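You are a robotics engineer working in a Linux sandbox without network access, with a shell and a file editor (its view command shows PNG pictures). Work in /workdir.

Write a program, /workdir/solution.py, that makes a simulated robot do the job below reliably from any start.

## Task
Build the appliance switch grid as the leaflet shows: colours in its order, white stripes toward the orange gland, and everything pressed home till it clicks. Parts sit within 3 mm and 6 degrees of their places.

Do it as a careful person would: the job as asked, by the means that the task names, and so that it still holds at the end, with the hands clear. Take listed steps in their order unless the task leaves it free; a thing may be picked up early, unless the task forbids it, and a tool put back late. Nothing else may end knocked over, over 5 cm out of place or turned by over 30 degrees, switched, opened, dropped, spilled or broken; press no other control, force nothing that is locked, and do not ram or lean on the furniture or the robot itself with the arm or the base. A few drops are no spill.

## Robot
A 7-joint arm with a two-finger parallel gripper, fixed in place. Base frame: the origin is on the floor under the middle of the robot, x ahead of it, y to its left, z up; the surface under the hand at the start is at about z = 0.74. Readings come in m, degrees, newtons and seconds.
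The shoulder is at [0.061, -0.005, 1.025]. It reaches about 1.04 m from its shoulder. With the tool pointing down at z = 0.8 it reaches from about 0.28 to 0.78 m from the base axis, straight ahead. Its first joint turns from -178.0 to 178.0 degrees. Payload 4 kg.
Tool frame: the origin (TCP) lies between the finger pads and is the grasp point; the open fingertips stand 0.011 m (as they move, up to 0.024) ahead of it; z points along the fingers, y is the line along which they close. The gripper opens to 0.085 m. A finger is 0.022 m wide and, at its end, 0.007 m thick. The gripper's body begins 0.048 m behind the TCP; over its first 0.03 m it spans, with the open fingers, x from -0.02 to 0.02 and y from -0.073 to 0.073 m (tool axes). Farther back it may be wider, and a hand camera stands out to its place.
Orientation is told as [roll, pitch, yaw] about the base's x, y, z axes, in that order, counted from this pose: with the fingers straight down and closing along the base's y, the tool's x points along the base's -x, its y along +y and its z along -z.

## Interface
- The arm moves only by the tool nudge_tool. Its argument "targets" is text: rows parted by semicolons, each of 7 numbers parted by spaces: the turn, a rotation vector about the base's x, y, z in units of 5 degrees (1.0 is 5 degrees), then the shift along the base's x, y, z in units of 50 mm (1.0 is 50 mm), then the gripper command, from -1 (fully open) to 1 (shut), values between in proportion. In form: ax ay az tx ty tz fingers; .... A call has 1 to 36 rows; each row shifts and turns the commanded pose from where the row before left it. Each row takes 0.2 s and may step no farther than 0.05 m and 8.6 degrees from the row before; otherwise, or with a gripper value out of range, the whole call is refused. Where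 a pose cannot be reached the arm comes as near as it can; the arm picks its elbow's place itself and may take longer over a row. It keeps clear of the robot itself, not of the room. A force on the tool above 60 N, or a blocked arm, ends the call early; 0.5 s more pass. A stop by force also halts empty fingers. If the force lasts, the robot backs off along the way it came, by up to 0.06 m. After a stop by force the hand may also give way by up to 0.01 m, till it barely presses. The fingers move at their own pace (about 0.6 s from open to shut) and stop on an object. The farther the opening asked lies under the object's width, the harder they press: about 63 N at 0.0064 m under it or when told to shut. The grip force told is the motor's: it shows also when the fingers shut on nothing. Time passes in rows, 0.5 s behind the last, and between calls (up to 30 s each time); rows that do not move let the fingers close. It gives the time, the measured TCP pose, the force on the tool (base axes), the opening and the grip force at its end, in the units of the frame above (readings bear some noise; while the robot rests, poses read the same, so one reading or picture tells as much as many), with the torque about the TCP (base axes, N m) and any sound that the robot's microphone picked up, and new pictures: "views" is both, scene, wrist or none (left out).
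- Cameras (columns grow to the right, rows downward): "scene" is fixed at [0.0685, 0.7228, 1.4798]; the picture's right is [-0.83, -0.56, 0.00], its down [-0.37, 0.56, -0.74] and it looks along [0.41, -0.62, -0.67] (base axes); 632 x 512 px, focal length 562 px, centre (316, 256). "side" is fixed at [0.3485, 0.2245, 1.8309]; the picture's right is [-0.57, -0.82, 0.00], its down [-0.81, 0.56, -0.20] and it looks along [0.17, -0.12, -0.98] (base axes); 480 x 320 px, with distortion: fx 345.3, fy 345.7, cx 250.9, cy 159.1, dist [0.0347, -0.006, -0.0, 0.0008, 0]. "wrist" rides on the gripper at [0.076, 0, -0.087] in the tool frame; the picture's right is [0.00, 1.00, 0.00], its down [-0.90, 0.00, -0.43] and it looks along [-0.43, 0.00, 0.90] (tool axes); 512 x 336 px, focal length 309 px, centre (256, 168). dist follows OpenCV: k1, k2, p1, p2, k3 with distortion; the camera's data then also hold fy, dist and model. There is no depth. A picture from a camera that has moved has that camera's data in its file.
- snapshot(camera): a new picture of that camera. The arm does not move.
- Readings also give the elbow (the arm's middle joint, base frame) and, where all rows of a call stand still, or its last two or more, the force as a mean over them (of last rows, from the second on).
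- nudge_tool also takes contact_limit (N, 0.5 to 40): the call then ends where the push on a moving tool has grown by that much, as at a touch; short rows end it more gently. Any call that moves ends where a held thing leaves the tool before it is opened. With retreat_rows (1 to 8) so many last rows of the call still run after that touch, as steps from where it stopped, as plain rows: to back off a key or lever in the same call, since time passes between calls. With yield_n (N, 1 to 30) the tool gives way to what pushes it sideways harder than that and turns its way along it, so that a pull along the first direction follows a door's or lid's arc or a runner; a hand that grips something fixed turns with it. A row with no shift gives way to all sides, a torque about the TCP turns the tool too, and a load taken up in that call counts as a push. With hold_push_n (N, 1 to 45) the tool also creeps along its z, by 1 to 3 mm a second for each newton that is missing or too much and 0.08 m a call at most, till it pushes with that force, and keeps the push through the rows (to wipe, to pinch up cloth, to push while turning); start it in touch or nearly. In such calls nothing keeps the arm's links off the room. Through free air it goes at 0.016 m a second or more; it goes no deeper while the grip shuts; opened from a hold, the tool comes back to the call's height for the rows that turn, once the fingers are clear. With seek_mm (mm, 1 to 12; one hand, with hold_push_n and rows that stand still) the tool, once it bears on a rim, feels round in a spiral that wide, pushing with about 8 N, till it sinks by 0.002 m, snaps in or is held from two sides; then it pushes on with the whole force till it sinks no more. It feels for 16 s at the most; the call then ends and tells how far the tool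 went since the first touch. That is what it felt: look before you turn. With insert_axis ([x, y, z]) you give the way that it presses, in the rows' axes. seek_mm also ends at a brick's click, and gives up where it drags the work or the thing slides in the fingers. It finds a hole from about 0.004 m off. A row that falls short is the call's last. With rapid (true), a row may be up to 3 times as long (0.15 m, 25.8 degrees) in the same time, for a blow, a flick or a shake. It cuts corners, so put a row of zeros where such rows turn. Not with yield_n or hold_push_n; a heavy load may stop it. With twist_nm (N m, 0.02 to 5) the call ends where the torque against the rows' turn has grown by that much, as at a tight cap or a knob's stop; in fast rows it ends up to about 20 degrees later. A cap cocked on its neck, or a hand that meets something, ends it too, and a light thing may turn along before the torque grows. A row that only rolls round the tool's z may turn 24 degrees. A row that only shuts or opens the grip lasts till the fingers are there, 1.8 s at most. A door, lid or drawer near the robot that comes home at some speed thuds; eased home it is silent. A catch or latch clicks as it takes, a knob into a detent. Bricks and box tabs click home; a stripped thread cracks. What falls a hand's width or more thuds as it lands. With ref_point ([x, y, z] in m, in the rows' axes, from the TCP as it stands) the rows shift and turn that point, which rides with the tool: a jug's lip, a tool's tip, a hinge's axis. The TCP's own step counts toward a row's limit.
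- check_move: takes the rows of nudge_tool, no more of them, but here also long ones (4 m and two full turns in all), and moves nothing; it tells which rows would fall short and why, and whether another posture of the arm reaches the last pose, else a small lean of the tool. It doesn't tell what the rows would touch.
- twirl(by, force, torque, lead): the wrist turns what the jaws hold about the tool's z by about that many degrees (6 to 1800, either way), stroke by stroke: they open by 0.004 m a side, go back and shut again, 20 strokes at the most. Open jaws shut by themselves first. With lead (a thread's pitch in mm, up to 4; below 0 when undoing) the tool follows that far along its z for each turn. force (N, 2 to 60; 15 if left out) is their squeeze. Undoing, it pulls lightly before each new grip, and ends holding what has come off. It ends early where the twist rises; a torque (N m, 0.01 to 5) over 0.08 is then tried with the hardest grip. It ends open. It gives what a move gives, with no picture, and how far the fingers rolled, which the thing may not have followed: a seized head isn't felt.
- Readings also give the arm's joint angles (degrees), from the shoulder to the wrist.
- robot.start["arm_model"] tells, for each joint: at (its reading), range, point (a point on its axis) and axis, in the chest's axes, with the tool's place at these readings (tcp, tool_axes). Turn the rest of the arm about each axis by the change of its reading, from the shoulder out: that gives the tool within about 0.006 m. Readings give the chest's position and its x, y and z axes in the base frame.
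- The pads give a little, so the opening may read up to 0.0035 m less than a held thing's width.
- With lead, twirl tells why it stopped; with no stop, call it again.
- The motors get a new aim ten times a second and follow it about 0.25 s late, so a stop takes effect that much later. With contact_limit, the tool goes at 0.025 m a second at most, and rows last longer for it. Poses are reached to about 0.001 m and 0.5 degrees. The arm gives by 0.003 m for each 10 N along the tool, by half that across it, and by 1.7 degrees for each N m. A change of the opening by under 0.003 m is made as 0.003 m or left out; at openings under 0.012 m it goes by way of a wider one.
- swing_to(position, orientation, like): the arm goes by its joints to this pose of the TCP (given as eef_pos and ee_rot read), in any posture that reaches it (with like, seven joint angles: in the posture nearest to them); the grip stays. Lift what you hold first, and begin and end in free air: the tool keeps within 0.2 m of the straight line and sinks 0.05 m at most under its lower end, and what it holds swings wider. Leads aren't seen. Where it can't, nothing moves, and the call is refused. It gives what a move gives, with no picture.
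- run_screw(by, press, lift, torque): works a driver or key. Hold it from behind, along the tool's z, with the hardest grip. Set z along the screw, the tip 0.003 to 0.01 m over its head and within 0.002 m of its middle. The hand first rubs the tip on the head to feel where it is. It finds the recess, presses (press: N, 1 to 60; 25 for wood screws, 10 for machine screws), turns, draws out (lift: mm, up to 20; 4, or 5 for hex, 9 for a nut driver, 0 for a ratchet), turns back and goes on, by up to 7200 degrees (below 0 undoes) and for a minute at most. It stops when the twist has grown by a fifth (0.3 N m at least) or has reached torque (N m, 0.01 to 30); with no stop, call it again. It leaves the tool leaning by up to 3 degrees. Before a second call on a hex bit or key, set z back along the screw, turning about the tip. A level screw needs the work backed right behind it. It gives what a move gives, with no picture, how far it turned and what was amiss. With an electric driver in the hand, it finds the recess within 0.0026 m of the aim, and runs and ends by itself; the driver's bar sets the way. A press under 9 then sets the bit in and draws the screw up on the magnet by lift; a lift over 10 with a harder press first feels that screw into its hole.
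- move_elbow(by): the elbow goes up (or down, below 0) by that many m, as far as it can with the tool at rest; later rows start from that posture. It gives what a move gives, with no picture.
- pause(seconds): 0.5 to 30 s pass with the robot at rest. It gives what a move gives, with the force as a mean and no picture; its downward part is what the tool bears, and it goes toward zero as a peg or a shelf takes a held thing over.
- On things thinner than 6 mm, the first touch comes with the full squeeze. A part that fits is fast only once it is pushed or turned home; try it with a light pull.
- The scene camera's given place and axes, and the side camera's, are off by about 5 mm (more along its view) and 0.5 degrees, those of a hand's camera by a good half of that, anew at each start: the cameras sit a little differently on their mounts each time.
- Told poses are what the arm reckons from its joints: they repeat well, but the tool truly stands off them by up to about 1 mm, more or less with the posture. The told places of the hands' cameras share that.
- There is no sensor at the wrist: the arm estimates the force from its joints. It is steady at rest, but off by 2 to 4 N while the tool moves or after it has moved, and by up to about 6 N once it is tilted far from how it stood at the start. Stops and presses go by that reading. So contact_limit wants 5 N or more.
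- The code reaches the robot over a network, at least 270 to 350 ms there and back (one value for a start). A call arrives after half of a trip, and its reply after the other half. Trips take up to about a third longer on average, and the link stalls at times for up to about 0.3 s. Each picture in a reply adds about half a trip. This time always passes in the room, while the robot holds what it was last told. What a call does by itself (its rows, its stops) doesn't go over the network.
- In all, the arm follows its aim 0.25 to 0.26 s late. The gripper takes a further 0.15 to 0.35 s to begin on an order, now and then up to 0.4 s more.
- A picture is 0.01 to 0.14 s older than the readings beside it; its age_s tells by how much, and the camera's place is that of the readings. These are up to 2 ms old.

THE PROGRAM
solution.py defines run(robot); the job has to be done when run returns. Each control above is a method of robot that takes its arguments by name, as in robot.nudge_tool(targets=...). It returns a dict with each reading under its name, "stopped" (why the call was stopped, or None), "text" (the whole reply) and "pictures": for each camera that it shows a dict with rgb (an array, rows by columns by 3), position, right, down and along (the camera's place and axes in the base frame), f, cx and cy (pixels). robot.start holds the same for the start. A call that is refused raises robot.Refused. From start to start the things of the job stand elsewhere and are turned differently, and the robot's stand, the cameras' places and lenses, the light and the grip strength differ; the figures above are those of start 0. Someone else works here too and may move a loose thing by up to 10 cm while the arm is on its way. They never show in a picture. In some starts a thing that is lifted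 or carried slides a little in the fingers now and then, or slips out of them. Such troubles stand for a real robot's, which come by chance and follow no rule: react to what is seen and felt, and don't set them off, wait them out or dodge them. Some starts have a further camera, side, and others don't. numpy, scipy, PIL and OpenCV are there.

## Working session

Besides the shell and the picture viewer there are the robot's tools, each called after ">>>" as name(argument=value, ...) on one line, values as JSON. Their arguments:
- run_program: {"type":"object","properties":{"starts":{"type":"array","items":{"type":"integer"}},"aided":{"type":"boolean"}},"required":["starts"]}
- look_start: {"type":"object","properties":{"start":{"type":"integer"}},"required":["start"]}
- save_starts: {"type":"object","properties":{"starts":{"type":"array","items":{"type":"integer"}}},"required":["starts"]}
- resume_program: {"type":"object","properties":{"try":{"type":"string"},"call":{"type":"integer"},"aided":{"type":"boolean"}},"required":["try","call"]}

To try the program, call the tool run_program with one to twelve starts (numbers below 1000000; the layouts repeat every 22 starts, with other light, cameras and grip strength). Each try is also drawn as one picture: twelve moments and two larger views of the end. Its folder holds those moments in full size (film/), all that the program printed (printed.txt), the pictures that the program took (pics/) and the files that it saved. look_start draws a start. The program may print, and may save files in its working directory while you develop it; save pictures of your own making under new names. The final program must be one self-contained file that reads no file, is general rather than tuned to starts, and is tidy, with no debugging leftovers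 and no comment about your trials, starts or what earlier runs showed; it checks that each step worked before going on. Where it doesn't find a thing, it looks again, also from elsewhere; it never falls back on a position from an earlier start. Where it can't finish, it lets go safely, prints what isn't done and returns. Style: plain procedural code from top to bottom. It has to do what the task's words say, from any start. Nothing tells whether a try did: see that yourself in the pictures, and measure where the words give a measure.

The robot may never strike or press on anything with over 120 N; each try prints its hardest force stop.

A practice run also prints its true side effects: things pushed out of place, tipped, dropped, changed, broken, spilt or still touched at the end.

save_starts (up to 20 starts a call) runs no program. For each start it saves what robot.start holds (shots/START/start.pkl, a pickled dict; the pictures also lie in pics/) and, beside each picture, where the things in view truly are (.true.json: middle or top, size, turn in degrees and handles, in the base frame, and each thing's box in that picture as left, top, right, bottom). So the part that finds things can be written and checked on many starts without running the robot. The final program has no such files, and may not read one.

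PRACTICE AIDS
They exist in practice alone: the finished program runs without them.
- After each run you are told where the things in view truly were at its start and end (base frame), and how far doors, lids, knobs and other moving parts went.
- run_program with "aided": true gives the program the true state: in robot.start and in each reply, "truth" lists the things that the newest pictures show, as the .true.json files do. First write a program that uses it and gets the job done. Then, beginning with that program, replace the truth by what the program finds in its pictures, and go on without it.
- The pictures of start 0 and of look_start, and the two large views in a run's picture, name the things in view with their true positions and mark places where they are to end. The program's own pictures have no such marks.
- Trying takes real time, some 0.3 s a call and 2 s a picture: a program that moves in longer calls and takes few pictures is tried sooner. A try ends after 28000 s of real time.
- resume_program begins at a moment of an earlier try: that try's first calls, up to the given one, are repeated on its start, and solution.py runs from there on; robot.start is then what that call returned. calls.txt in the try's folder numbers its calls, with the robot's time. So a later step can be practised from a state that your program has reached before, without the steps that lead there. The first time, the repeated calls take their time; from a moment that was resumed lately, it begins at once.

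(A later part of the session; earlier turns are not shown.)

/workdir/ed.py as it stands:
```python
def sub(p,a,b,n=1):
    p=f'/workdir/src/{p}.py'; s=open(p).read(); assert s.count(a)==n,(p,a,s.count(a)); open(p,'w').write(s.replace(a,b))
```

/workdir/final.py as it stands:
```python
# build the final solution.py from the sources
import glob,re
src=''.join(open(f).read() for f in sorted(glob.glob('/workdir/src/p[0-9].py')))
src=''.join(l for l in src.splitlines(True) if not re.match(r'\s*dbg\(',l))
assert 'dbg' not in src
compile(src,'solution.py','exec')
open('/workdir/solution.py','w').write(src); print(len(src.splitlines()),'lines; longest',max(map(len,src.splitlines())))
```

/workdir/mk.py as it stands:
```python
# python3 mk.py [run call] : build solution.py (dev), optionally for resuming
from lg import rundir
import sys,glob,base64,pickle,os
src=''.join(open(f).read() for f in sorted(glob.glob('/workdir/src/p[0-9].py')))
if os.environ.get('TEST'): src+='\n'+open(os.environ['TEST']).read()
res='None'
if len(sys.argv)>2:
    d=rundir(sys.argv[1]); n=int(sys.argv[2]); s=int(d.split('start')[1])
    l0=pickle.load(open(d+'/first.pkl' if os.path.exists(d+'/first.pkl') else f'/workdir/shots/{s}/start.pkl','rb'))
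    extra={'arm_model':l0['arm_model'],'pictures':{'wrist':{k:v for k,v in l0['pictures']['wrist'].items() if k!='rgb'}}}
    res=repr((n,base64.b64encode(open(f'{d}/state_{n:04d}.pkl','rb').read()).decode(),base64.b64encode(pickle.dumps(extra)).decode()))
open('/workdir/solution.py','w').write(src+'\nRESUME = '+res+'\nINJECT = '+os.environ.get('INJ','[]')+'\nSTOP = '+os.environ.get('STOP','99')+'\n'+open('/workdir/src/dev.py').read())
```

```bash
cd /workdir && cat solution.py | sed -n 1480,2060p
```

```text
        if not rests and suits_fitting(kind, hold, pose(R)):
            leans.append((R, 0, np.zeros((0, 3))))
        elif rests and min(tilts) < 72 and not (kind == "plate" and hold.final):
            leans.append((R, min(tilts), obstacles(np.argmin(tilts))))
    return leans


def grips_on(thing, rest):
    """The ways to grip the thing where it lies so that it can then rest so, or be fitted; the best first."""
    kind, things = thing.kind, others(thing)
    points = apply(thing.T, S.shapes[kind].points)
    close = 0.011 if kind in ROUND and not thing.fixed else 0.004 if thing.tumbled else -np.inf
    support = [t for t in things if room_around(points, 0, [t]) < close]
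    level = pose(turn(Z, heading(thing.T[2, :2])))
    sides = [level @ twin for twin in twins(kind)] if kind in ROUND else [np.eye(4)]
    grips = []
    for hold in S.holds[kind]:
        leans = leans_for(kind, hold, rest)
        for side, skew in itertools.product(sides, hold.skews):
            swing = turn(thing.T[2, :3], skew)
            twin = side @ pose(swing, hold.centre - swing @ hold.centre)
            T = thing.T @ twin
            usable = [lean for lean in leans if tilt(T @ pose(lean[0])) < 61]
            if not usable or abs(T[2, :3] @ hold.axis) > (0.8 if thing.tumbled and kind not in ROUND else 0.2):
                continue
            obstacles = obstacles_for(hold, T, support)
            for R, later, later_obstacles in usable:
                pads = place_pads(hold, R, np.vstack([obstacles, later_obstacles]))
                for (shallow, (G, area)), flip in itertools.product(enumerate(pads), (0, 180)):
                    G, share = G @ pose(turn(Z, flip)), area / min(len(hold.face) / 4, 200)
                    H = T @ G
                    if share > 0.12 and spare_reach(H) > 2:
                        cost = ((tilt(H) / 45) ** 2 + 3 * ramp(share, 0.7, 0.1) + abs(joints_for(H)[0][6]) / 500
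                                + shallow + (not hold.final) + 2 * (skew != 0) + abs(skew) / 20)
                        grips.append(SimpleNamespace(hold=hold, twin=twin, G=G, H=H, cost=cost, later=(later / 45) ** 2,
                                                     avoid=others() if skew else things))
    best = {}  # of grips that sit alike on the part, only the handiest
    for grip in sorted(grips, key=lambda grip: grip.cost):
        key = id(grip.hold), *(grip.G[:3] / MM).round().ravel()
        rival = best[key].cost if key in best else np.inf
        if grip.cost < rival - 0.05:
            grip.cost += strain(grip.H, grip.hold.gap, grip.avoid)
            if grip.cost < rival:
                best[key] = grip
    return sorted(best.values(), key=lambda grip: grip.cost + grip.later)


def seat_for(place, thing, hold, G):
    """The pose in its place that the thing can be brought to with this grip, or None."""
    if not suits_fitting(thing.kind, hold, G):
        return None
    if thing.kind == "plate":
        seat = twin_nearest("plate", place.T, thing.T)
        return seat if (seat[:3, :3] @ hold.centre) @ S.box.T[:3, 0] > 0 and spare_reach(seat @ G) > 8 else None
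    best = np.inf, None
    for twin in twins(thing.kind):
        H = place.T @ twin @ G
        across = abs(H[:3, 1] @ S.box.T[:3, 0])
        if thing.kind not in ROUND or across > 0.99 or tilt(G) > 4:
            cost = strain(H, hold.width + 0.004, others(thing, S.box, place.site)) if thing.kind in ROUND else 0
            cost += abs(joints_for(H)[0][6]) / 500 - across / 2
            if cost < best[0]:
                best = cost, place.T @ twin
    return best[1]


def rest_for(thing, rest, hold, G, spots):
    """A pose on the bench, resting in the given way, that the thing can be brought to with this grip; or None."""
    best, things = (7, None), others(thing)
    if max(hand_room(rest @ twin @ G, hold.gap, [])[1] for twin in twins_at_rest(thing.kind, rest)) < 0.8 * MM:
        return best
    for rank, cell in enumerate(spots):
        yaws = heading(cell - S.shoulder) + np.arange(0, 360, 20)
        for yaw in [heading(thing.T[:3, 0])] if thing.kind == "plate" else yaws:
            base = pose(turn(Z, yaw), cell * (1, 1, 0)) @ rest
            later = None
            for twin in twins_at_rest(thing.kind, rest):
                H = base @ twin @ G
                cost = 0.1 * rank + abs(joints_for(H)[0][6]) / 200
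                if abs(H[2, 1]) < 0.2 and tilt(H) < 72 and cost + (tilt(H) / 45) ** 2 < best[0]:
                    if later is None:
                        later = strain(base @ stand_up_grip(thing.kind), 0.038, things) if rest[2, 2] < 0.9 else 0
                    cost += later if cost + later > best[0] else later + strain(H, hold.gap, things)
                    if cost < best[0]:
                        best = cost, base @ twin
    return best


def ways_to_rest(kind):
    """How a part may be put down on the way: upright, or else on its side."""
    standing, lying = np.eye(3), turn(Y, -90 if kind in ROUND else -85)
    return [resting(kind, R) for R in ([standing] if kind in ("frame", "plate") else [standing, lying])]


def rest_for_load():
    """A free place on the bench for the held part, as it sits in the fingers; or None."""
    load = S.load
    spots = free_spots(S.shapes[load.kind].radius, others(), S.aim[:3, 3])
    for rest in ways_to_rest(load.kind):
        goal = rest_for(load, rest, load.hold, inv(load.held), spots)[1]
        if goal is not None:
            return goal
    return None


def plan_move(thing, place):
    """A grip on the thing and its goal: its place if that grip allows it, else a handier pose on the bench."""
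    for grip in grips_on(thing, None) if place is not None else ():
        if seat_for(place, thing, grip.hold, grip.G) is not None:
            return grip, None
    spots = free_spots(S.shapes[thing.kind].radius, others(thing), middle(thing))
    for rest in ways_to_rest(thing.kind):
        best = np.inf, None, None
        for grip in grips_on(thing, rest)[:24]:
            if grip.cost + grip.later + 0.5 < best[0]:
                cost, T = rest_for(thing, rest, grip.hold, grip.G, spots)
                if T is not None and grip.cost + cost < best[0]:
                    best = grip.cost + cost, grip, T
        if best[1] is not None:
            return best[1:]
    return None, None


def plan_slide(thing):
    """A pose of the shut fingers beside the thing, and a shift that slides it to a handier place; or None."""
    points, centre, things = apply(thing.T, S.shapes[thing.kind].points), middle(thing), others(thing)
    if points[:, 2].min() > S.bench + 0.003:
        return None
    height, outward = max(points[:, 2].max() - S.bench - 0.008, 0.003), heading(centre - S.shoulder)
    best = -0.02, None
    for yaw in heading(S.box.T[:3, 0]) + np.arange(0, 360, 15):
        way = turn(Z, yaw) @ X
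        shift = 0.075 * way
        rooms = [min(room_around(points + k / 4 * shift + 0.003 * Z, 0, things), 0.04) for k in range(5)]
        before, after = (max(abs(norm((p - S.shoulder)[:2]) - 0.55), 0.15) for p in (centre, centre + shift))
        if (min(rooms) < min(rooms[0] - 0.001, 0.003) or after > max(before - 0.03, 0.25)
                or not well_on_bench(centre + shift)):
            continue
        gain = rooms[-1] - rooms[0] + 0.5 * (before - after)
        stances = [(outward + 180, lean) for lean in (0, 25, 45, 57)] + [(yaw + 90, 0), (yaw - 90, 0)]
        for (facing, lean), aside in itertools.product(stances, (0, 0.009, -0.009)):
            if gain - abs(aside) < best[0]:
                continue
            tips = pose(turn(Z, facing) @ turn(Y, lean) @ TOOL_DOWN, centre + aside * np.cross(Z, way))
            H = backed(tips, tip_ahead(0))
            H = moved(H, (height - hand_room(H, 0, [])[1]) * Z)
            while hand_room(H, 0, [thing])[0] < 0.004:
                H = moved(H, -0.002 * way)
            effort = strain(H, 0, others()) + max(strain(moved(H, k / 2 * shift), 0, things) for k in (1, 2))
            if gain - abs(aside) - 0.001 * effort > best[0]:
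                best = gain - abs(aside) - 0.001 * effort, (H, shift)
    return best[1]


# ---------------------------------------------------------------- picking up and putting down

def name_of(thing):
    return f"{thing.colour} {thing.kind}"


def let_go(gap):
    """Open the fingers and draw the hand back along them."""
    if S.load is not None:
        S.load.T, S.load.range, S.load = hand() @ S.load.held, np.inf, None
    set_opening(gap)
    follow([backed(S.aim, APPROACH)])


def lift():
    """Raise the held part, first drawing it out from under whatever overhangs it."""
    points = apply(S.aim @ S.load.held, S.shapes[S.load.kind].points)

    def room(shift, things):
        return min(room_around(points + shift + height * Z, 0, things) for height in np.arange(0.004, 0.05, 0.004))

    if room(0, [t for t in others() if room_around(points, 0, [t]) > 0.003]) < 0.003:
        shifts = [distance * turn(Z, yaw) @ X for distance in (0, 0.01, 0.02, 0.035) for yaw in range(0, 360, 30)]
        shift = max(shifts, key=lambda shift: min(room(shift, others()), 0.006) - 0.05 * norm(shift))
        follow([moved(S.aim, 0.004 * Z), moved(S.aim, shift + 0.004 * Z)], 0.01)
    follow([moved(S.aim, 0.05 * Z)])


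def pick_up(thing, grip):
    """Grip the thing after a last look at it, and lift it. Tells whether it is in the hand."""
    hold, shape = grip.hold, S.shapes[thing.kind]
    S.fingers = finger_command(hold.gap)
    if not travel(backed(grip.H, APPROACH)):
        return False
    raise_elbow()
    view = take_view()
    take_in(view, spared=thing)
    if thing.fixed:
        there = stands_in_rack(thing, view)
    else:
        thing.T, _ = fit(shape, thing.T, [thing.view, view], others(thing), (3, 3, 0, 0, 0, 5), (5, 4, 3, 2))
        thing.T, support = fit(shape, thing.T, [view], others(thing), (0.3, 0.3, 0, 0, 0, 0.5), (3, 2, 1.5))
        unknown = view.fingers > 0 if over_box(thing.T, -0.02) else clutter(view, thing.kind, thing.colour, 0, thing)
        _, filled, _ = agreement(view, thing, unknown)
        there = min(support, filled) > 0.25 and support + filled > 0.9
    H = thing.T @ grip.twin @ grip.G
    thing.tumbled = False
    if not there or hand_room(H, hold.gap, others(thing))[0] < 0:
        return False
    follow([backed(H, 0.03)])
    follow([H], 0.004, contact_limit=8)
    miss = (inv(hand()) @ H)[:3, 3]
    if miss[2] < 0.0025:
        set_opening(0)
    if abs(opening() - hold.width) > 0.002:
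        let_go(hold.gap)
        return False
    thing.T, thing.fixed = thing.T @ grip.twin, False
    thing.held, thing.hold, thing.trail = moved(inv(grip.G), miss * (1, 0, 1)), hold, []
    S.load = thing
    lift()
    return True


def measure_load(view):
    """Fit the held part where it sits between the pads; it may have slid or turned there."""
    load, shape, axes = S.load, S.shapes[S.load.kind], view.hand[:3, :3]
    spread, starts = (3, 0.15, 2, 0.2, 3, 0.2), itertools.product(range(-12, 13, 3), range(-6, 13, 3), (0, -12, 12))
    if load.kind in ROUND:  # too little shows of these for more than a slide straight down
        spread, starts = (0.2, 0.1, 0.2, 0.2, 0.5, 0.2), [(*(-drop * axes[2, ::2]), 0) for drop in range(-3, 10)]
    best = -1, 0, None
    for x, z, spin in starts:
        R = turn(Y, spin)
        start = pose(R, (x * MM, 0, z * MM) + (np.eye(3) - R) @ apply(load.held, load.hold.centre)) @ load.held
        T, support = fit(shape, view.hand @ start, [view], (), spread, (5, 4, 3, 2, 1.5), axes)
        change = inv(view.hand) @ T
        doubt = norm((change - load.held)[:3, 3]) / 0.05 + norm(turn_between(load.held, change)) / 150
        best = max(best, (support - doubt, support, change), key=lambda entry: entry[0])
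    _, support, change = best
    if support > 0.4:
        load.held = change
    load.T = view.hand @ load.held
    return support > 0.4


def put_down(goal):
    """Set the held part on the bench: at about this pose, or else wherever there is room."""
    load = S.load
    for attempt in range(4):
        goal = rest_for_load() if goal is None else goal
        if goal is not None and travel(moved(goal @ inv(load.held), 0.05 * Z)):
            margin = 0.006 if measure_load(take_view()) else 0.025
            H = goal @ inv(load.held)
            follow([moved(H, (margin + 0.006) * Z)])
            follow([moved(H, -margin * Z)], 0.003, contact_limit=6)
            if (hand() - H)[2, 3] < margin or attempt == 3:
                let_go(load.hold.gap)
                load.T = goal
                return
        if goal is not None:
            S.bare &= norm((BENCH_GRID - goal[:3, 3])[..., :2], axis=2) > 0.03
        goal = None
    raise Stuck(f"there is no place to put the {name_of(load)} down")


def slide(thing):
    """Push a part that cannot be gripped where it lies along the bench. Tells whether it was pushed."""
    H, shift = plan_slide(thing) or (None, None)
    S.fingers = finger_command(0)
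    if H is None or not travel(backed(H, APPROACH)):
        return False
    take_view()
    pushed = follow([H], 0.004, contact_limit=8)
    if pushed:
        follow([moved(H, shift)], 0.004, contact_limit=10)
        thing.T, thing.tumbled = moved(thing.T, (S.aim - H)[:3, 3]), False
    follow([backed(moved(S.aim, -0.05 * shift), APPROACH)])
    return pushed


def find_dropped():
    """Clear the hand, and look for the part back along the way that it was carried."""
    load, S.load = S.load, None
    points = [S.aim[:3, 3]] + [point for leg in load.trail[::-1] for point in leg]
    follow([moved(S.aim, 0.06 * Z)])
    if hasattr(load, "slot"):  # a fuse may have dropped back into its hole
        load.T, load.fixed = S.rack.T @ load.slot, True
        if look_at(load):
            return
    forget(load)
    search(load.kind, load.colour, points)


# ---------------------------------------------------------------- fitting a part in its place

def sight_error(view, centre, radius=0.05):
    """The small shift by which the assembly, around the centre, shows off its known pose in this view."""
    edges = [outline(view, S.shapes[t.kind], t.T, [u for u in S.things if u is not t]) for t in S.assembly]
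    points, along = (np.concatenate(column) for column in zip(*edges))
    nearness = 1 / (1 + (norm(points - centre, axis=1) / radius) ** 2)
    so_far, error = np.zeros(6), np.eye(4)
    for reach in (5, 4, 3, 2, 1.5):
        offset, weight, slope = match_edges(view, apply(error, points), along, reach)
        rows = motion_rows(slope, points - centre)
        so_far += robust_step(rows, offset, weight * nearness, reach, (1.5, 1.5, 0.7, 0.1, 0.1, 0.3), so_far)
        R = turn(so_far[3:])
        error = pose(R, centre - R @ centre + so_far[:3] * MM)
    return error


def stripe_side(view, T):
    """How much whiter the rocker of the switch at T is at its +y end than at its -y end, as a logarithm."""
    patch = np.mgrid[-4:4.1:0.5, 5:7.1:0.5, 16:17][..., 0].transpose(1, 2, 0) * MM
    ends = [sample(view.rgb, project(view, apply(T, patch * (1, side, 1)))).min(axis=2).mean() for side in (1, -1)]
    return np.log((ends[0] + 4) / (ends[1] + 4))


def push(newtons, seat, **options):
    """Push toward the seat with this force."""
    nudge([S.aim] * 8, hold_push_n=newtons, insert_axis=[float(v) for v in -seat[:3, 2]], **options)


def height_over(seat):
    return (hand() @ S.load.held - seat)[2, 3]


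def aim_at(seat, height):
    """Hover over the seat, look at the part and the assembly together, and give the seat as it shows."""
    load = S.load
    H = moved(seat @ inv(load.held), height * Z)
    if not over_box(S.aim, 0):  # turn the part beside the box, not over it
        way = (S.aim - H)[:3, 3] * (1, 1, 0)
        stops = [moved(H, share * way) for share in np.linspace(0, 1, 30)]
        beside = [T for T in stops if not over_box(T, S.shapes[load.kind].radius)] + stops[-1:]
        if spare_reach(beside[0]) > 2 and travel(beside[0]):
            raise_elbow()
    if not travel(H):
        return None
    raise_elbow()
    view = take_view()
    if not measure_load(view):
        return None
    if load.kind == "fuse":
        return sight_error(view, apply(seat, ENTRY["fuse"] * Z), 0.008) @ seat
    return sight_error(view, seat[:3, 3]) @ seat


def thread(seat, entry):
    """Lower the held part into its opening until it meets the catch. Gives the seat as it showed, or None."""
    for attempt in range(4):
        seen = aim_at(seat, entry + 0.012)
        if seen is None:
            return None
        H = seen @ inv(S.load.held)
        follow([moved(H, (entry + 0.003) * Z)])
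        for limit in (7, 14):  # a lead-in needs some push to steer the hand
            if height_over(seen) > entry - 0.004:
                follow([moved(H, -0.002 * Z)], 0.003, contact_limit=limit)
        if attempt and height_over(seen) > entry - 0.003:
            push(10, seen, seek_mm=3)
            push(2, seen)
        if height_over(seen) < entry - 0.003:
            return seen
        follow([moved(S.aim, 0.012 * Z)])
    return None


def press(stroke):
    """From a light touch, press straight down, harder each time, until a click.

    The arm is springy: each step also takes out the side force and the lean that the last one caused.
    The press ends if the hand sinks well beyond the stroke, as when the part slides in the fingers.
    """
    start, idle, total = hand(), force(), np.zeros((2, 3))
    outward = (start[:3, 3] - S.shoulder) * (1, 1, 0) / apart(start, pose(p=S.shoulder))
    goals, clicked = [14, 24, 33, 41, 47, 52, 54], False
    while goals and start[2, 3] - hand()[2, 3] < stroke + 0.004:
        goal, felt = goals.pop(0), (force() - idle) * total.any()
        down = (goal - felt[2]) * 0.52 * MM
        step = np.array([turn_between(hand(), start) + down / MM * 0.1 * np.cross(Z, outward),
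                         felt * (1, 1, 0) * 0.4 * MM - down * (Z + 0.25 * outward)])
        send([step / 3] * 3 + [0 * step] * 2)
        total = 0 * total if S.reply["stopped"] else total + step  # a stop takes the load off
        if "heard: snap" in S.reply["text"] and not clicked:
            goals, clicked = [min(goal, 40)], True
    if total.any():
        total[1] -= (hand() - start)[2, 3] * Z
        send([-total / 3] * 3)
    S.aim = hand()


def look_in_place(kind, seat, least_support):
    """Look at the part that was let go at its seat. Gives its pose, or None, and the seat as it shows."""
    view = take_view()
    error = sight_error(view, seat[:3, 3])
    fits = [fit(S.shapes[kind], moved(error @ seat, height * MM * Z), [view], S.assembly, (0.7, 0.7, 2, 0.5, 0.5, 1),
                (5, 4, 3, 2, 1.5)) for height in range(0, 19, 3)]
    T, support = max(fits, key=lambda pair: pair[1] - (pair[0] - seat)[2, 3] / 0.1)
    return T if support > least_support else None, error @ seat


def press_from_above(kind, T, seen):
    """Press the part that stands at T down with the fingertips. Gives how far over its seat it stood."""
    gap, level = PRESS_ON[kind]
    H = pose(turn(Z, heading(S.aim[:3, 0]) + 180) @ TOOL_DOWN, apply(seen, (0, 0, level + tip_ahead(gap))))
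    proud = max(0, (T - seen)[2, 3])
    S.fingers = finger_command(gap)
    follow([moved(H, (proud + 0.02) * Z)])
    set_opening(gap)
    follow([moved(H, -0.002 * Z)], 0.003, contact_limit=6)
    height = (hand() - H)[2, 3]
    if height < ENTRY[kind] - 0.003:
        press(height)
    else:  # it rides on something: draw it over its seat
        follow([moved(S.aim, (seen - T)[:3, 3] * (1, 1, 0), turn_between(T, seen) * Z)], 0.001)
    follow([moved(H, (APPROACH + 0.015) * Z)])
    return height


def lower_plate(seat):
    """The fingers cannot follow the plate down between the switches, so it is let go just above its seat."""
    seen = aim_at(seat, 0.024)
    if seen is not None:
        tips = (seen @ inv(S.load.held))[2, 3] - tip_ahead(opening())
        H = moved(seen @ inv(S.load.held), (seen[2, 3] + 0.0225 - tips) * Z)
        follow([moved(H, 0.006 * Z)])
        follow([H], 0.003, contact_limit=7)
    return seen


def fit_in(place):
    """Bring the held part home in its place. Tells whether it is."""
    load, kind, clicks = S.load, S.load.kind, S.clicks
    seat = seat_for(place, load, load.hold, inv(load.held))
    if kind == "switch":
        view = take_view()
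        side = stripe_side(view, load.T) if measure_load(view) else 0
        seat = place.T @ pose(turn(Z, 0 if side > 0 else 180)) if abs(side) > 0.25 else None
    if seat is None:
        return False
    try:
        seen = lower_plate(seat) if kind == "plate" else thread(seat, ENTRY[kind])
        if seen is None:
            return False
        if kind not in ("fuse", "plate"):
            press(height_over(seen))
        felt_in = kind != "plate"
    except Dropped:
        if apart(S.aim @ load.held, seat) > 0.008:
            raise
        felt_in = False
        print(f"The {name_of(load)} slipped out of the fingers over its seat.")
    let_go(load.hold.width + (0.006 if kind == "plate" else 0.009))
    forget(load)
    for _ in range(5):
        T, seen = look_in_place(kind, seat, 0.35 if felt_in or S.clicks > clicks else 0.62)
        if T is None:
            search(kind, load.colour, [seat[:3, 3]])
            return False
        proud = (T - seen)[2, 3]
        if proud > 0.0028 or kind != "fuse" and S.clicks == clicks:
            proud = press_from_above(kind, T, seen) + 0.001
        if proud < 0.0028 and (kind == "fuse" or S.clicks > clicks):
            return True
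    raise Stuck(f"the {name_of(place)} did not click home")


# ---------------------------------------------------------------- the job

def list_places(order):
    """Every part's place in the box, in the order of the leaflet's steps."""
    def place(kind, colour, x, y, z, site=None):
        T = S.box.T @ pose(turn(Z, -90), np.multiply((x, y, z), MM))
        return SimpleNamespace(kind=kind, colour=colour, T=T, fixed=True, tumbled=False, site=site)

    ys = (42, 14, -14, -42)
    frames = [place("frame", "grey", x, 0, 46) for x in (30, -30)]
    switches = [place("switch", colour, 30, y, 56, frames[0]) for colour, y in zip(order, ys)]
    holders = [place("holder", "white", -30, y, 56, frames[1]) for y in ys]
    fuses = [place("fuse", FUSE_FOR[colour], -30, y, 56.2, holder) for colour, y, holder in zip(order, ys, holders)]
    caps = [place("cap", "black", -30, y, 69.5, fuse) for y, fuse in zip(ys, fuses)]
    return frames + switches + holders + fuses + caps + [place("plate", "white", 0, 0, 52)]


def next_to_move(place, passed_over, last_seen):
    """A loose part for the place, else one that is in its way, else the plate, under which it may lie."""
    if not loose(place.kind, place.colour) and not search(place.kind, place.colour, last_seen):
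        parts = [t for t in loose("plate", "white") if t.T[2, 3] > S.bench + 0.01]
    else:
        parts = loose(place.kind, place.colour)
        gaps = [(norm(middle(t) - middle(parts[0])) - S.shapes[t.kind].radius, t) for t in others() if not t.fixed]
        parts += [t for gap, t in sorted(gaps, key=lambda pair: pair[0]) if gap < 0.12]
    for thing in parts:
        if not any(thing is other for other in passed_over):
            return thing
    raise Stuck(f"a {name_of(place)} cannot be {'gripped' if passed_over else 'found'}")


def choose(place):
    """The part to move next, freshly seen, with a grip on it and its goal."""
    passed_over, slides, last_seen = [], 0, [middle(t) for t in S.things if t.kind == "stand"]
    for _ in range(16):
        thing = next_to_move(place, passed_over, last_seen)
        if look_at(thing):
            if thing.kind == "cap":
                find_open_end(thing)
            grip, goal = plan_move(thing, place if name_of(thing) == name_of(place) else None)
            if grip is not None:
                return thing, grip, goal
            if slides < 3 and name_of(thing) == name_of(place) and slide(thing):
                slides += 1
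            else:
                passed_over.append(thing)
        else:
            forget(thing)
            last_seen = [middle(thing) + shift for shift in (0, 0.1 * X, 0.1 * Y, -0.1 * X, -0.1 * Y)]
    raise Stuck(f"a {name_of(place)} cannot be made out")


def choose_afresh(place):
    """Choose again from the plain posture, trusting nothing that was seen of these parts before."""
    unwind()
    for thing in loose(place.kind, place.colour):
        forget(thing)
    return choose(place)


def install(place):
    """Move parts until one of the right sort is home in the place."""
    for _ in range(14):
        try:
            thing, grip, goal = choose(place)
        except Stuck:
            thing, grip, goal = choose_afresh(place)
        try:
            if pick_up(thing, grip) and goal is None and fit_in(place):
                S.things.append(place)
                S.assembly.append(place)
                return
            if S.load is not None:
                put_down(goal)
        except Dropped:
            print(f"The {name_of(thing)} slipped out of the fingers.")
            find_dropped()
    raise Stuck(f"the {name_of(place)} would not go in")


def set_up(robot):
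    S.robot, S.reply, S.fingers, S.clicks = robot, robot.start, -1.0, 0
    S.hand_offset, S.camera_fix, S.hand_cache = np.eye(4), np.eye(4), {}
    S.things, S.load, S.bench, S.bare = [], None, 0.74, np.zeros(BENCH_GRID.shape[:2], bool)
    S.shapes = make_shapes()
    S.holds = make_holds()
    S.mount = inv(told_pose()) @ camera_place(robot.start["pictures"]["wrist"])
    S.sightings, S.bias, S.aim, S.places = [], np.zeros(3), told_pose(), []
    read_arm(robot.start)


def clear_hand():
    """Put down whatever is still held, and rise clear of the work."""
    try:
        if S.load is not None:
            follow([moved(S.aim, 0.05 * Z)])
            put_down(None)
    except (Stuck, Dropped, S.robot.Refused):
        S.load = None
        follow([moved(S.aim, -0.3 * Z)], 0.003, contact_limit=6)
        let_go(opening() + 0.01)
    follow([moved(S.aim, 0.08 * Z)])


def run(robot):
    set_up(robot)
    try:
        S.places = list_places(survey())
        while S.places:
            install(S.places[0])
            S.places.pop(0)
        print("The switch grid is built.")
    except (Stuck, robot.Refused) as reason:
        print(f"Stopped: {reason}. Not fitted: {', '.join(map(name_of, S.places)) or 'everything'}.")
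    clear_hand()
```

```bash
cd /workdir && awk 'length>120{print FILENAME": "FNR": "length}' solution.py; python3 - <<'E'
from ed import sub
sub('p4','''    for farther, higher, short in ((0, 0, 0), (0.06, 0, 0), (0, 0.08, 0), (0.02, 0, 0.06), (0.07, 0, 0.1), (0.15, 0, 0.14)):
''','''    offsets = (0, 0, 0), (0.06, 0, 0), (0, 0.08, 0), (0.02, 0, 0.06), (0.07, 0, 0.1), (0.15, 0, 0.14)
    for farther, higher, short in offsets:
''')
E
python3 final.py && python3 lint.py; cp solution.py old/final_2.py; INJ="[dict(hover_holder=0.55,hover_switch=0.3,hover_cap=0.3,hover_plate=0.7)]" python3 mk.py; cat src/dev.py | head -150
```

```text
solution.py: 900: 124
2056 lines; longest 120
undefined in lathe sides
undefined in lathe at
attrs only stored []


# ======== development wrapper (not part of the final file)
import pickle as _pickle, time as _time, builtins as _b
_out = open('out.txt', 'w')
LOG = []
def dbg(*a): _b.print(f'[{len(LOG)-1+_base}]', *a, file=_out, flush=True)
print = dbg
np.set_printoptions(precision=2, suppress=True, linewidth=220)
_known = ('stops so far','clock','eef_pos','ee_rot','wrist_force','mean force','ft_torque','finger_gap','finger_force','joint angles','elbow','chest position','chest axes',"joints allow a turn about the tool's z of")
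class _Spy:
    def __init__(self, robot):
        self.robot, self.start, self.Refused = robot, robot.start, robot.Refused
        if INJECT and isinstance(INJECT[0], dict):
            rng = np.random.default_rng(int(abs(sum(robot.start['eef_pos'])) * 1e4)); chance = INJECT.pop(0)
            for k, kind in enumerate(['frame'] * 2 + ['switch'] * 4 + ['holder'] * 4 + ['fuse'] * 4 + ['cap'] * 4 + ['plate']):
                if rng.random() < chance.get(kind, 0): INJECT.append((k + 1, 'travel', round(rng.uniform(0.05, 0.55), 2)))
                if rng.random() < chance.get('hover_' + kind, 0): INJECT.append((k + 1, 'follow<lower_plate' if kind == 'plate' else 'follow<thread', 0.0, '0 0 0 %.3f %.3f 0' % tuple(rng.normal(size=2) * 0.012)))
            _b.print('[0] inject', INJECT, file=_out)
        _pickle.dump(robot.start, open('first.pkl', 'wb')); LOG.append(dict(robot.start, tag='start')); self.calls = open('moves.txt', 'w'); self.spent = 0
    def __getattr__(self, name):
        def call(**kw):
            import sys
            f = sys._getframe(1); tag = []
            while f and f.f_code.co_name not in ('run', '_run', 'install'): tag.append(f.f_code.co_name); f = f.f_back
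            if name == 'nudge_tool' and INJECT and S.load is not None and _count[0] >= INJECT[0][0] and INJECT[0][1] in '<'.join(tag):
                if INJECT[0][2] >= 1: INJECT[0] = (*INJECT[0][:2], INJECT[0][2] - 1)
                else:
                    spec = INJECT.pop(0); rows = kw['targets'].split(';'); rows = rows[:int(len(rows) * spec[2])]
                    if rows: self.robot.nudge_tool(targets=';'.join(rows))
                    self.robot.nudge_tool(targets=';'.join([f'{spec[3] if len(spec) > 3 else "0 0 0 0 0 0"} {finger_command(opening() + 0.005):.3f}'] * 4)); kw = dict(targets='0 0 0 0 0 0 1')
                    LOG.extend([dict({k: v for k, v in LOG[-1].items() if k != 'pictures'}, tag='inject')] * (1 + bool(rows)))
            t = _time.time(); r = getattr(self.robot, name)(**kw); self.spent += _time.time() - t
            full = dict({k: v for k, v in LOG[-1].items() if k not in ('pictures', 'state')}, **r); full['tag'] = '<'.join(x for x in tag if x not in ('nudge', 'follow', '<genexpr>'))
            LOG.append(full)
            extra = [l[:70] for l in r.get('text', '').split('\n') if l.split(':')[0] not in _known]
            opts = {k: (np.round(v, 2).tolist() if isinstance(v, list) else v) for k, v in kw.items() if k not in ('targets', 'camera', 'position', 'orientation', 'like')}
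            _b.print(len(LOG) - 1 + _base, full['tag'][:50], opts or '', full['clock'], full['eef_pos'], full['ee_rot'], 'F', full.get('mean force') if 'mean force' in r else full['wrist_force'], 'g', full['finger_gap'], full['finger_force'], 'q', [int(a) for a in full['joint angles']], extra or '', file=self.calls, flush=True)
            return r
        return call
def _dump():
    import copy
    keep = {k: v for k, v in vars(S).items() if k not in ('robot', 'reply', 'shapes', 'holds', 'hand_cache')}
    views = [(t, vars(t).pop('view')) for t in S.things if hasattr(t, 'view')]
    holds = [(t, vars(t).pop('hold')) for t in S.things if hasattr(t, 'hold')]
    _pickle.dump(keep, open(f'state_{len(LOG) - 1 + _base:04d}.pkl', 'wb'))
    for t, v in views: t.view = v
    for t, v in holds: t.hold = v
_install, _survey, _list, _set_up, _base = install, survey, list_places, set_up, 0
_count = [0]
def install(place):
    _count[0] += 1; _dump(); dbg('=====', 21 - len(S.places), place.kind, place.colour, 'clock', S.reply['clock']); _install(place)
def survey():
    order = _survey()
    dbg(order, 'fix', S.camera_fix[:3,3]*1000, turn_between(np.eye(4), S.camera_fix), 'hand', S.hand_offset[:3,3]*1000, 'mount', S.mount[:3,3]*1000, 'bias', S.bias*1000, 'box', S.box.T[:3, 3], round(heading(S.box.T[:3, 0]), 2))
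    dbg(' '.join(f"{t.kind[:2]}-{t.colour[:2]}({middle(t)[0]:.3f},{middle(t)[1]:.3f},{angle(t.T[:3,2],Z):.0f},{getattr(t,'merit',0):.1f})" for t in S.things))
    return order
if RESUME:
    _state = _pickle.loads(__import__('base64').b64decode(RESUME[1])); _base = RESUME[0]
    def set_up(robot):
        robot.start.update({k: v for k, v in _pickle.loads(__import__('base64').b64decode(RESUME[2])).items() if k not in robot.start or k == 'pictures'})
        _set_up(robot); vars(S).update(_state); S.aim = hand(); [vars(t).setdefault('tumbled', False) for t in S.things + S.places]
    survey = lambda: None
    list_places = lambda order: _state['places'][:STOP]
_run = run
def run(robot):
    t = _time.time(); spy = _Spy(robot)
    try: _run(spy)
    except Exception:
        import traceback; dbg(traceback.format_exc()); raise
    finally:
        dbg('real time', round(_time.time() - t), 'in calls', round(spy.spent), 'pictures', sum(bool(r.get('pictures')) for r in LOG))
        _pickle.dump(LOG, open('log.pkl', 'wb'))
```

>>> run_program(starts=[64,66,67,68,69,21])

```text
start 64: the program ran to its end; ended at 1685 s after 793 calls; force stops 0; side effects: none; picture: runs/044_start64/film.png
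truly, at the start (base frame, m): brown fuse middle [0.67, -0.122, 0.753], turned -90.0 degrees; black fuse middle [0.67, 0.013, 0.753], turned -90.0 degrees; red fuse middle [0.67, -0.077, 0.753], turned -90.0 degrees; grid frame middle [0.545, 0.424, 0.745], turned 88.0 degrees; grid frame middle [0.694, 0.411, 0.745], turned 86.0 degrees; washer switch middle [0.511, -0.038, 0.752], turned 42.0 degrees; fridge switch middle [0.502, -0.143, 0.752], turned -142.0 degrees; hood switch middle [0.422, -0.023, 0.752], turned 99.0 degrees; hob switch middle [0.423, -0.125, 0.752], turned -164.0 degrees; fuse holder middle [0.489, 0.056, 0.752], turned 28.0 degrees; fuse holder middle [0.741, -0.185, 0.752], turned 146.0 degrees; fuse holder middle [0.624, -0.114, 0.752], turned 117.0 degrees; fuse holder middle [0.366, 0.162, 0.752], turned -78.0 degrees; fuse cap middle [0.722, 0.208, 0.748], turned 4.0 degrees; fuse cap middle [0.706, 0.52, 0.748], turned 157.0 degrees; fuse cap middle [0.429, 0.339, 0.748], turned 170.0 degrees
truly, at the end (base frame, m): grid frame middle [0.6, 0.2, 0.791], turned 90.0 degrees; grid frame middle [0.54, 0.2, 0.791], turned 90.0 degrees; washer switch middle [0.599, 0.242, 0.793], turned -90.0 degrees; fridge switch middle [0.6, 0.214, 0.793], turned -90.0 degrees; hood switch middle [0.599, 0.186, 0.793], turned -90.0 degrees; hob switch middle [0.6, 0.159, 0.793], turned -90.0 degrees; fuse holder middle [0.54, 0.214, 0.791], turned -90.0 degrees; fuse holder middle [0.539, 0.158, 0.791], turned 90.0 degrees; fuse holder middle [0.539, 0.186, 0.791], turned -89.0 degrees; fuse holder middle [0.54, 0.242, 0.791], turned 90.0 degrees; fuse cap middle [0.539, 0.186, 0.817], turned 39.0 degrees; fuse cap middle [0.539, 0.158, 0.817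], turned -88.0 degrees; fuse cap middle [0.54, 0.242, 0.817], turned -133.0 degrees; fuse cap middle [0.54, 0.214, 0.817], turned -63.0 degrees; cover plate middle [0.57, 0.2, 0.8], turned -90.0 degrees; leaflet middle [0.866, 0.23, 0.873], turned -85.0 degrees

start 66: the program ran to its end; ended at 1729 s after 819 calls; force stops 0; side effects: none; picture: runs/044_start66/film.png
truly, at the start (base frame, m): brown fuse middle [0.67, -0.182, 0.753], turned -90.0 degrees; brown fuse middle [0.67, -0.272, 0.753], turned -90.0 degrees; red fuse middle [0.67, -0.227, 0.753], turned -90.0 degrees; grid frame middle [0.398, 0.1, 0.745], turned -55.0 degrees; grid frame middle [0.326, 0.326, 0.745], turned -64.0 degrees; washer switch middle [0.317, -0.106, 0.752], turned 86.0 degrees; fridge switch middle [0.602, -0.134, 0.752], turned -165.0 degrees; hood switch middle [0.354, -0.209, 0.752], turned -38.0 degrees; hob switch middle [0.528, -0.206, 0.752], turned 156.0 degrees; fuse holder middle [0.684, -0.062, 0.752], turned -161.0 degrees; fuse holder middle [0.693, 0.15, 0.752], turned -43.0 degrees; fuse holder middle [0.602, -0.246, 0.752], turned 89.0 degrees; fuse holder middle [0.47, -0.29, 0.752], turned -99.0 degrees; fuse cap middle [0.497, 0.221, 0.748], turned 16.0 degrees; fuse cap middle [0.466, 0.274, 0.748], turned -8.0 degrees; fuse cap middle [0.705, 0.06, 0.748], turned 138.0 degrees
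truly, at the end (base frame, m): grid frame middle [0.6, 0.05, 0.791], turned -90.0 degrees; grid frame middle [0.54, 0.05, 0.791], turned -90.0 degrees; washer switch middle [0.6, 0.092, 0.793], turned -90.0 degrees; fridge switch middle [0.599, 0.064, 0.793], turned -90.0 degrees; hood switch middle [0.599, 0.036, 0.793], turned -90.0 degrees; hob switch middle [0.6, 0.008, 0.793], turned -90.0 degrees; fuse holder middle [0.539, 0.036, 0.791], turned -90.0 degrees; fuse holder middle [0.54, 0.008, 0.791], turned -89.0 degrees; fuse holder middle [0.539, 0.064, 0.791], turned 90.0 degrees; fuse holder middle [0.539, 0.092, 0.791], turned -90.0 degrees; fuse cap middle [0.539, 0.092, 0.817], turned 86.0 degrees; fuse cap middle [0.539, 0.064, 0.817], turned 41.0 degrees; fuse cap middle [0.54, 0.036, 0.817], turned 172.0 degrees; fuse cap middle [0.54, 0.008, 0.817], turned -45.0 degrees; cover plate middle [0.57, 0.05, 0.8], turned -90.0 degrees; leaflet middle [0.858, 0.027, 0.873], turned -87.0 degrees

start 67: the program ran to its end; ended at 1872 s after 849 calls; force stops 0; side effects: none; picture: runs/044_start67/film.png
truly, at the start (base frame, m): brown fuse middle [0.77, -0.082, 0.753], turned -90.0 degrees; black fuse middle [0.77, -0.037, 0.753], turned -90.0 degrees; red fuse middle [0.77, -0.127, 0.753], turned -90.0 degrees; grid frame middle [0.476, 0.393, 0.745], turned 149.0 degrees; grid frame middle [0.645, 0.318, 0.745], turned -9.0 degrees; washer switch middle [0.556, -0.21, 0.752], turned -175.0 degrees; fridge switch middle [0.408, 0.007, 0.752], turned 100.0 degrees; hood switch middle [0.551, 0.125, 0.752], turned -11.0 degrees; hob switch middle [0.657, -0.308, 0.752], turned 115.0 degrees; fuse holder middle [0.704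, 0.008, 0.752], turned -92.0 degrees; fuse holder middle [0.491, 0.03, 0.752], turned -25.0 degrees; fuse holder middle [0.786, 0.042, 0.752], turned 70.0 degrees; fuse holder middle [0.561, -0.06, 0.752], turned -1.0 degrees; fuse cap middle [0.858, 0.473, 0.748], turned -15.0 degrees; fuse cap middle [0.727, 0.389, 0.748], turned -175.0 degrees; fuse cap middle [0.551, 0.264, 0.748], turned 95.0 degrees
truly, at the end (base frame, m): grid frame middle [0.7, 0.15, 0.791], turned 90.0 degrees; grid frame middle [0.64, 0.15, 0.791], turned -90.0 degrees; washer switch middle [0.7, 0.192, 0.793], turned -90.0 degrees; fridge switch middle [0.699, 0.164, 0.793], turned -90.0 degrees; hood switch middle [0.699, 0.136, 0.793], turned -90.0 degrees; hob switch middle [0.699, 0.108, 0.793], turned -90.0 degrees; fuse holder middle [0.64, 0.136, 0.791], turned -90.0 degrees; fuse holder middle [0.639, 0.192, 0.791], turned -90.0 degrees; fuse holder middle [0.639, 0.108, 0.791], turned -90.0 degrees; fuse holder middle [0.64, 0.164, 0.791], turned 90.0 degrees; fuse cap middle [0.64, 0.136, 0.817], turned -42.0 degrees; fuse cap middle [0.64, 0.164, 0.817], turned -109.0 degrees; fuse cap middle [0.639, 0.192, 0.817], turned 172.0 degrees; fuse cap middle [0.639, 0.108, 0.817], turned -152.0 degrees; cover plate middle [0.67, 0.15, 0.8], turned -90.0 degrees; leaflet middle [0.968, 0.17, 0.873], turned -79.0 degrees

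start 68: the program ran to its end; ended at 1637 s after 769 calls; force stops 0; side effects: none; picture: runs/044_start68/film.png
truly, at the start (base frame, m): brown fuse middle [0.67, -0.082, 0.753], turned -90.0 degrees; brown fuse middle [0.67, -0.172, 0.753], turned -90.0 degrees; black fuse middle [0.67, -0.037, 0.753], turned -90.0 degrees; red fuse middle [0.67, -0.127, 0.753], turned -90.0 degrees; grid frame middle [0.373, 0.216, 0.745], turned 26.0 degrees; grid frame middle [0.576, 0.339, 0.745], turned -162.0 degrees; washer switch middle [0.483, -0.076, 0.752], turned -25.0 degrees; fridge switch middle [0.546, -0.248, 0.752], turned -21.0 degrees; hood switch middle [0.378, -0.097, 0.752], turned -48.0 degrees; hob switch middle [0.423, 0.11, 0.752], turned -105.0 degrees; fuse holder middle [0.471, 0.015, 0.752], turned 85.0 degrees; fuse holder middle [0.585, -0.061, 0.752], turned -150.0 degrees; fuse holder middle [0.819, -0.169, 0.752], turned 88.0 degrees; fuse holder middle [0.419, -0.275, 0.752], turned -22.0 degrees; fuse cap middle [0.682, 0.4, 0.748], turned -61.0 degrees; fuse cap middle [0.726, 0.075, 0.748], turned -67.0 degrees
truly, at the end (base frame, m): grid frame middle [0.6, 0.15, 0.791], turned -90.0 degrees; grid frame middle [0.54, 0.15, 0.791], turned 90.0 degrees; washer switch middle [0.6, 0.192, 0.793], turned -90.0 degrees; fridge switch middle [0.599, 0.164, 0.793], turned -90.0 degrees; hood switch middle [0.599, 0.136, 0.793], turned -90.0 degrees; hob switch middle [0.599, 0.108, 0.793], turned -90.0 degrees; fuse holder middle [0.539, 0.192, 0.791], turned -90.0 degrees; fuse holder middle [0.539, 0.136, 0.791], turned -90.0 degrees; fuse holder middle [0.54, 0.108, 0.791], turned -90.0 degrees; fuse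 holder middle [0.539, 0.164, 0.791], turned -90.0 degrees; fuse cap middle [0.54, 0.108, 0.817], turned 25.0 degrees; fuse cap middle [0.539, 0.136, 0.817], turned -2.0 degrees; fuse cap middle [0.539, 0.192, 0.817], turned -128.0 degrees; fuse cap middle [0.539, 0.164, 0.817], turned 137.0 degrees; cover plate middle [0.57, 0.15, 0.8], turned -90.0 degrees; leaflet middle [0.888, 0.124, 0.873], turned -95.0 degrees

start 69: the program ran to its end; ended at 1550 s after 720 calls; force stops 0; side effects: none; picture: runs/044_start69/film.png
truly, at the start (base frame, m): brown fuse middle [0.67, -0.232, 0.753], turned -90.0 degrees; brown fuse middle [0.67, -0.322, 0.753], turned -90.0 degrees; black fuse middle [0.67, -0.187, 0.753], turned -90.0 degrees; red fuse middle [0.67, -0.277, 0.753], turned -90.0 degrees; grid frame middle [0.486, 0.232, 0.745], turned -81.0 degrees; grid frame middle [0.652, 0.229, 0.745], turned 4.0 degrees; washer switch middle [0.548, -0.472, 0.752], turned -97.0 degrees; fridge switch middle [0.723, -0.339, 0.752], turned 137.0 degrees; hood switch middle [0.537, -0.283, 0.752], turned -56.0 degrees; hob switch middle [0.538, -0.386, 0.752], turned 174.0 degrees; fuse holder middle [0.707, 0.05, 0.752], turned 168.0 degrees; fuse holder middle [0.712, -0.147, 0.752], turned -1.0 degrees; fuse holder middle [0.4, -0.375, 0.752], turned -117.0 degrees; fuse holder middle [0.355, -0.152, 0.752], turned 136.0 degrees; fuse cap middle [0.673, 0.314, 0.748], turned -58.0 degrees; fuse cap middle [0.383, 0.036, 0.748], turned -121.0 degrees
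truly, at the end (base frame, m): grid frame middle [0.6, 0.0, 0.791], turned -90.0 degrees; grid frame middle [0.54, 0.0, 0.791], turned -90.0 degrees; washer switch middle [0.6, 0.042, 0.793], turned -90.0 degrees; fridge switch middle [0.599, 0.014, 0.793], turned -90.0 degrees; hood switch middle [0.599, -0.014, 0.793], turned -90.0 degrees; hob switch middle [0.599, -0.042, 0.793], turned -90.0 degrees; fuse holder middle [0.539, -0.014, 0.791], turned 90.0 degrees; fuse holder middle [0.539, -0.042, 0.791], turned 90.0 degrees; fuse holder middle [0.54, 0.014, 0.791], turned -90.0 degrees; fuse holder middle [0.539, 0.042, 0.791], turned -90.0 degrees; fuse cap middle [0.539, -0.042, 0.817], turned -169.0 degrees; fuse cap middle [0.54, 0.042, 0.817], turned -48.0 degrees; fuse cap middle [0.54, 0.014, 0.817], turned -64.0 degrees; fuse cap middle [0.539, -0.014, 0.817], turned 20.0 degrees; cover plate middle [0.57, 0.0, 0.8], turned -90.0 degrees; leaflet middle [0.854, 0.032, 0.873], turned -91.0 degrees

start 21: the program ran to its end; ended at 1624 s after 737 calls; force stops 0; side effects: none; picture: runs/044_start21/film.png
truly, at the start (base frame, m): brown fuse middle [0.67, -0.182, 0.753], turned -90.0 degrees; brown fuse middle [0.67, -0.272, 0.753], turned -90.0 degrees; black fuse middle [0.67, -0.137, 0.753], turned -90.0 degrees; red fuse middle [0.67, -0.227, 0.753], turned -90.0 degrees; grid frame middle [0.403, 0.069, 0.745], turned 120.0 degrees; grid frame middle [0.553, 0.27, 0.745], turned -167.0 degrees; washer switch middle [0.515, -0.272, 0.752], turned 72.0 degrees; fridge switch middle [0.347, -0.047, 0.752], turned 61.0 degrees; hood switch middle [0.733, -0.258, 0.752], turned 7.0 degrees; hob switch middle [0.611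, -0.154, 0.752], turned -31.0 degrees; fuse holder middle [0.296, -0.14, 0.752], turned 3.0 degrees; fuse holder middle [0.707, -0.355, 0.752], turned -95.0 degrees; fuse holder middle [0.678, -0.062, 0.752], turned 101.0 degrees; fuse holder middle [0.423, -0.258, 0.752], turned -79.0 degrees; fuse cap middle [0.731, 0.39, 0.748], turned 109.0 degrees; fuse cap middle [0.668, 0.329, 0.748], turned 55.0 degrees
truly, at the end (base frame, m): grid frame middle [0.6, 0.05, 0.791], turned 90.0 degrees; grid frame middle [0.54, 0.05, 0.791], turned 90.0 degrees; washer switch middle [0.599, 0.092, 0.793], turned -90.0 degrees; fridge switch middle [0.599, 0.064, 0.793], turned -90.0 degrees; hood switch middle [0.599, 0.036, 0.793], turned -90.0 degrees; hob switch middle [0.599, 0.008, 0.793], turned -90.0 degrees; fuse holder middle [0.539, 0.092, 0.791], turned -90.0 degrees; fuse holder middle [0.539, 0.036, 0.791], turned 90.0 degrees; fuse holder middle [0.539, 0.064, 0.791], turned -90.0 degrees; fuse holder middle [0.54, 0.008, 0.791], turned -90.0 degrees; fuse cap middle [0.54, 0.008, 0.817], turned 168.0 degrees; fuse cap middle [0.539, 0.064, 0.817], turned 142.0 degrees; fuse cap middle [0.539, 0.092, 0.817], turned 31.0 degrees; fuse cap middle [0.539, 0.036, 0.817], turned 135.0 degrees; cover plate middle [0.57, 0.05, 0.8], turned -90.0 degrees; leaflet middle [0.892, 0.07, 0.873], turned -78.0 degrees
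```

```bash
cd /workdir; for s in 64 66 67 68 69 21; do echo "== $s"; grep -E "inject|slipped|built|Stopped|real time" runs/044_start$s/out.txt | cut -c1-260; grep -c thud runs/044_start$s/moves.txt; grep -c unwind runs/044_start$s/moves.txt; done
```

```text
== 64
[0] inject [(7, 'follow<thread', 0.0, '0 0 0 0.011 0.002 0'), (8, 'follow<thread', 0.0, '0 0 0 0.011 0.005 0'), (9, 'follow<thread', 0.0, '0 0 0 0.014 -0.004 0'), (10, 'follow<thread', 0.0, '0 0 0 -0.000 -0.001 0'), (15, 'follow<thread', 0.0, '0 0 0 0.004 -0.0
[322] The white holder slipped out of the fingers over its seat.
[392] The white holder slipped out of the fingers over its seat.
[470] The white holder slipped out of the fingers over its seat.
[530] The white holder slipped out of the fingers over its seat.
[650] The black cap slipped out of the fingers over its seat.
[778] The white plate slipped out of the fingers over its seat.
[792] The switch grid is built.
[793] real time 1461 in calls 1265 pictures 178
0
0
== 66
[0] inject [(3, 'follow<thread', 0.0, '0 0 0 0.021 -0.009 0'), (8, 'follow<thread', 0.0, '0 0 0 -0.009 -0.000 0'), (17, 'follow<thread', 0.0, '0 0 0 0.013 0.005 0')]
[147] The green switch slipped out of the fingers over its seat.
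[284] The red switch slipped out of the fingers.
[354] The white holder slipped out of the fingers.
[367] The white holder slipped out of the fingers.
[410] The white holder slipped out of the fingers.
[445] The white holder slipped out of the fingers over its seat.
[543] The white holder slipped out of the fingers.
[740] The black cap slipped out of the fingers over its seat.
[818] The switch grid is built.
[819] real time 1545 in calls 1374 pictures 176
0
0
== 67
[0] inject [(4, 'follow<thread', 0.0, '0 0 0 -0.005 0.013 0'), (8, 'follow<thread', 0.0, '0 0 0 -0.003 0.008 0'), (9, 'follow<thread', 0.0, '0 0 0 -0.018 -0.007 0'), (10, 'follow<thread', 0.0, '0 0 0 -0.013 0.006 0'), (17, 'follow<thread', 0.0, '0 0 0 0.002 -0
[174] The blue switch slipped out of the fingers over its seat.
[383] The white holder slipped out of the fingers over its seat.
[460] The white holder slipped out of the fingers over its seat.
[521] The white holder slipped out of the fingers over its seat.
[748] The black cap slipped out of the fingers over its seat.
[793] The black cap slipped out of the fingers over its seat.
[848] The switch grid is built.
[849] real time 1656 in calls 1442 pictures 180
0
0
== 68
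[0] inject [(3, 'follow<thread', 0.0, '0 0 0 0.007 0.001 0'), (4, 'follow<thread', 0.0, '0 0 0 -0.032 0.012 0'), (16, 'follow<thread', 0.0, '0 0 0 -0.002 0.015 0'), (18, 'follow<thread', 0.0, '0 0 0 0.008 0.016 0')]
[144] The green switch slipped out of the fingers over its seat.
[235] The blue switch slipped out of the fingers over its seat.
[646] The black cap slipped out of the fingers over its seat.
[714] The black cap slipped out of the fingers over its seat.
[768] The switch grid is built.
[769] real time 1444 in calls 1264 pictures 170
0
0
== 69
[0] inject [(6, 'follow<thread', 0.0, '0 0 0 0.009 0.007 0'), (8, 'follow<thread', 0.0, '0 0 0 0.005 -0.018 0'), (15, 'follow<thread', 0.0, '0 0 0 -0.004 -0.010 0'), (17, 'follow<thread', 0.0, '0 0 0 0.005 -0.013 0'), (18, 'follow<thread', 0.0, '0 0 0 0.013 0.
[151] The blue switch slipped out of the fingers.
[267] The red switch slipped out of the fingers over its seat.
[374] The white holder slipped out of the fingers over its seat.
[602] The black cap slipped out of the fingers over its seat.
[654] The black cap slipped out of the fingers over its seat.
[681] The black cap slipped out of the fingers over its seat.
[707] The white plate slipped out of the fingers over its seat.
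[719] The switch grid is built.
[720] real time 1320 in calls 1179 pictures 152
0
0
== 21
[0] inject [(9, 'follow<thread', 0.0, '0 0 0 -0.018 -0.005 0'), (16, 'follow<thread', 0.0, '0 0 0 -0.004 -0.009 0'), (17, 'follow<thread', 0.0, '0 0 0 -0.020 -0.015 0')]
[385] The white holder slipped out of the fingers over its seat.
[462] The white holder slipped out of the fingers.
[614] The black cap slipped out of the fingers over its seat.
[658] The black cap slipped out of the fingers over its seat.
[736] The switch grid is built.
[737] real time 1413 in calls 1260 pictures 161
0
0
```

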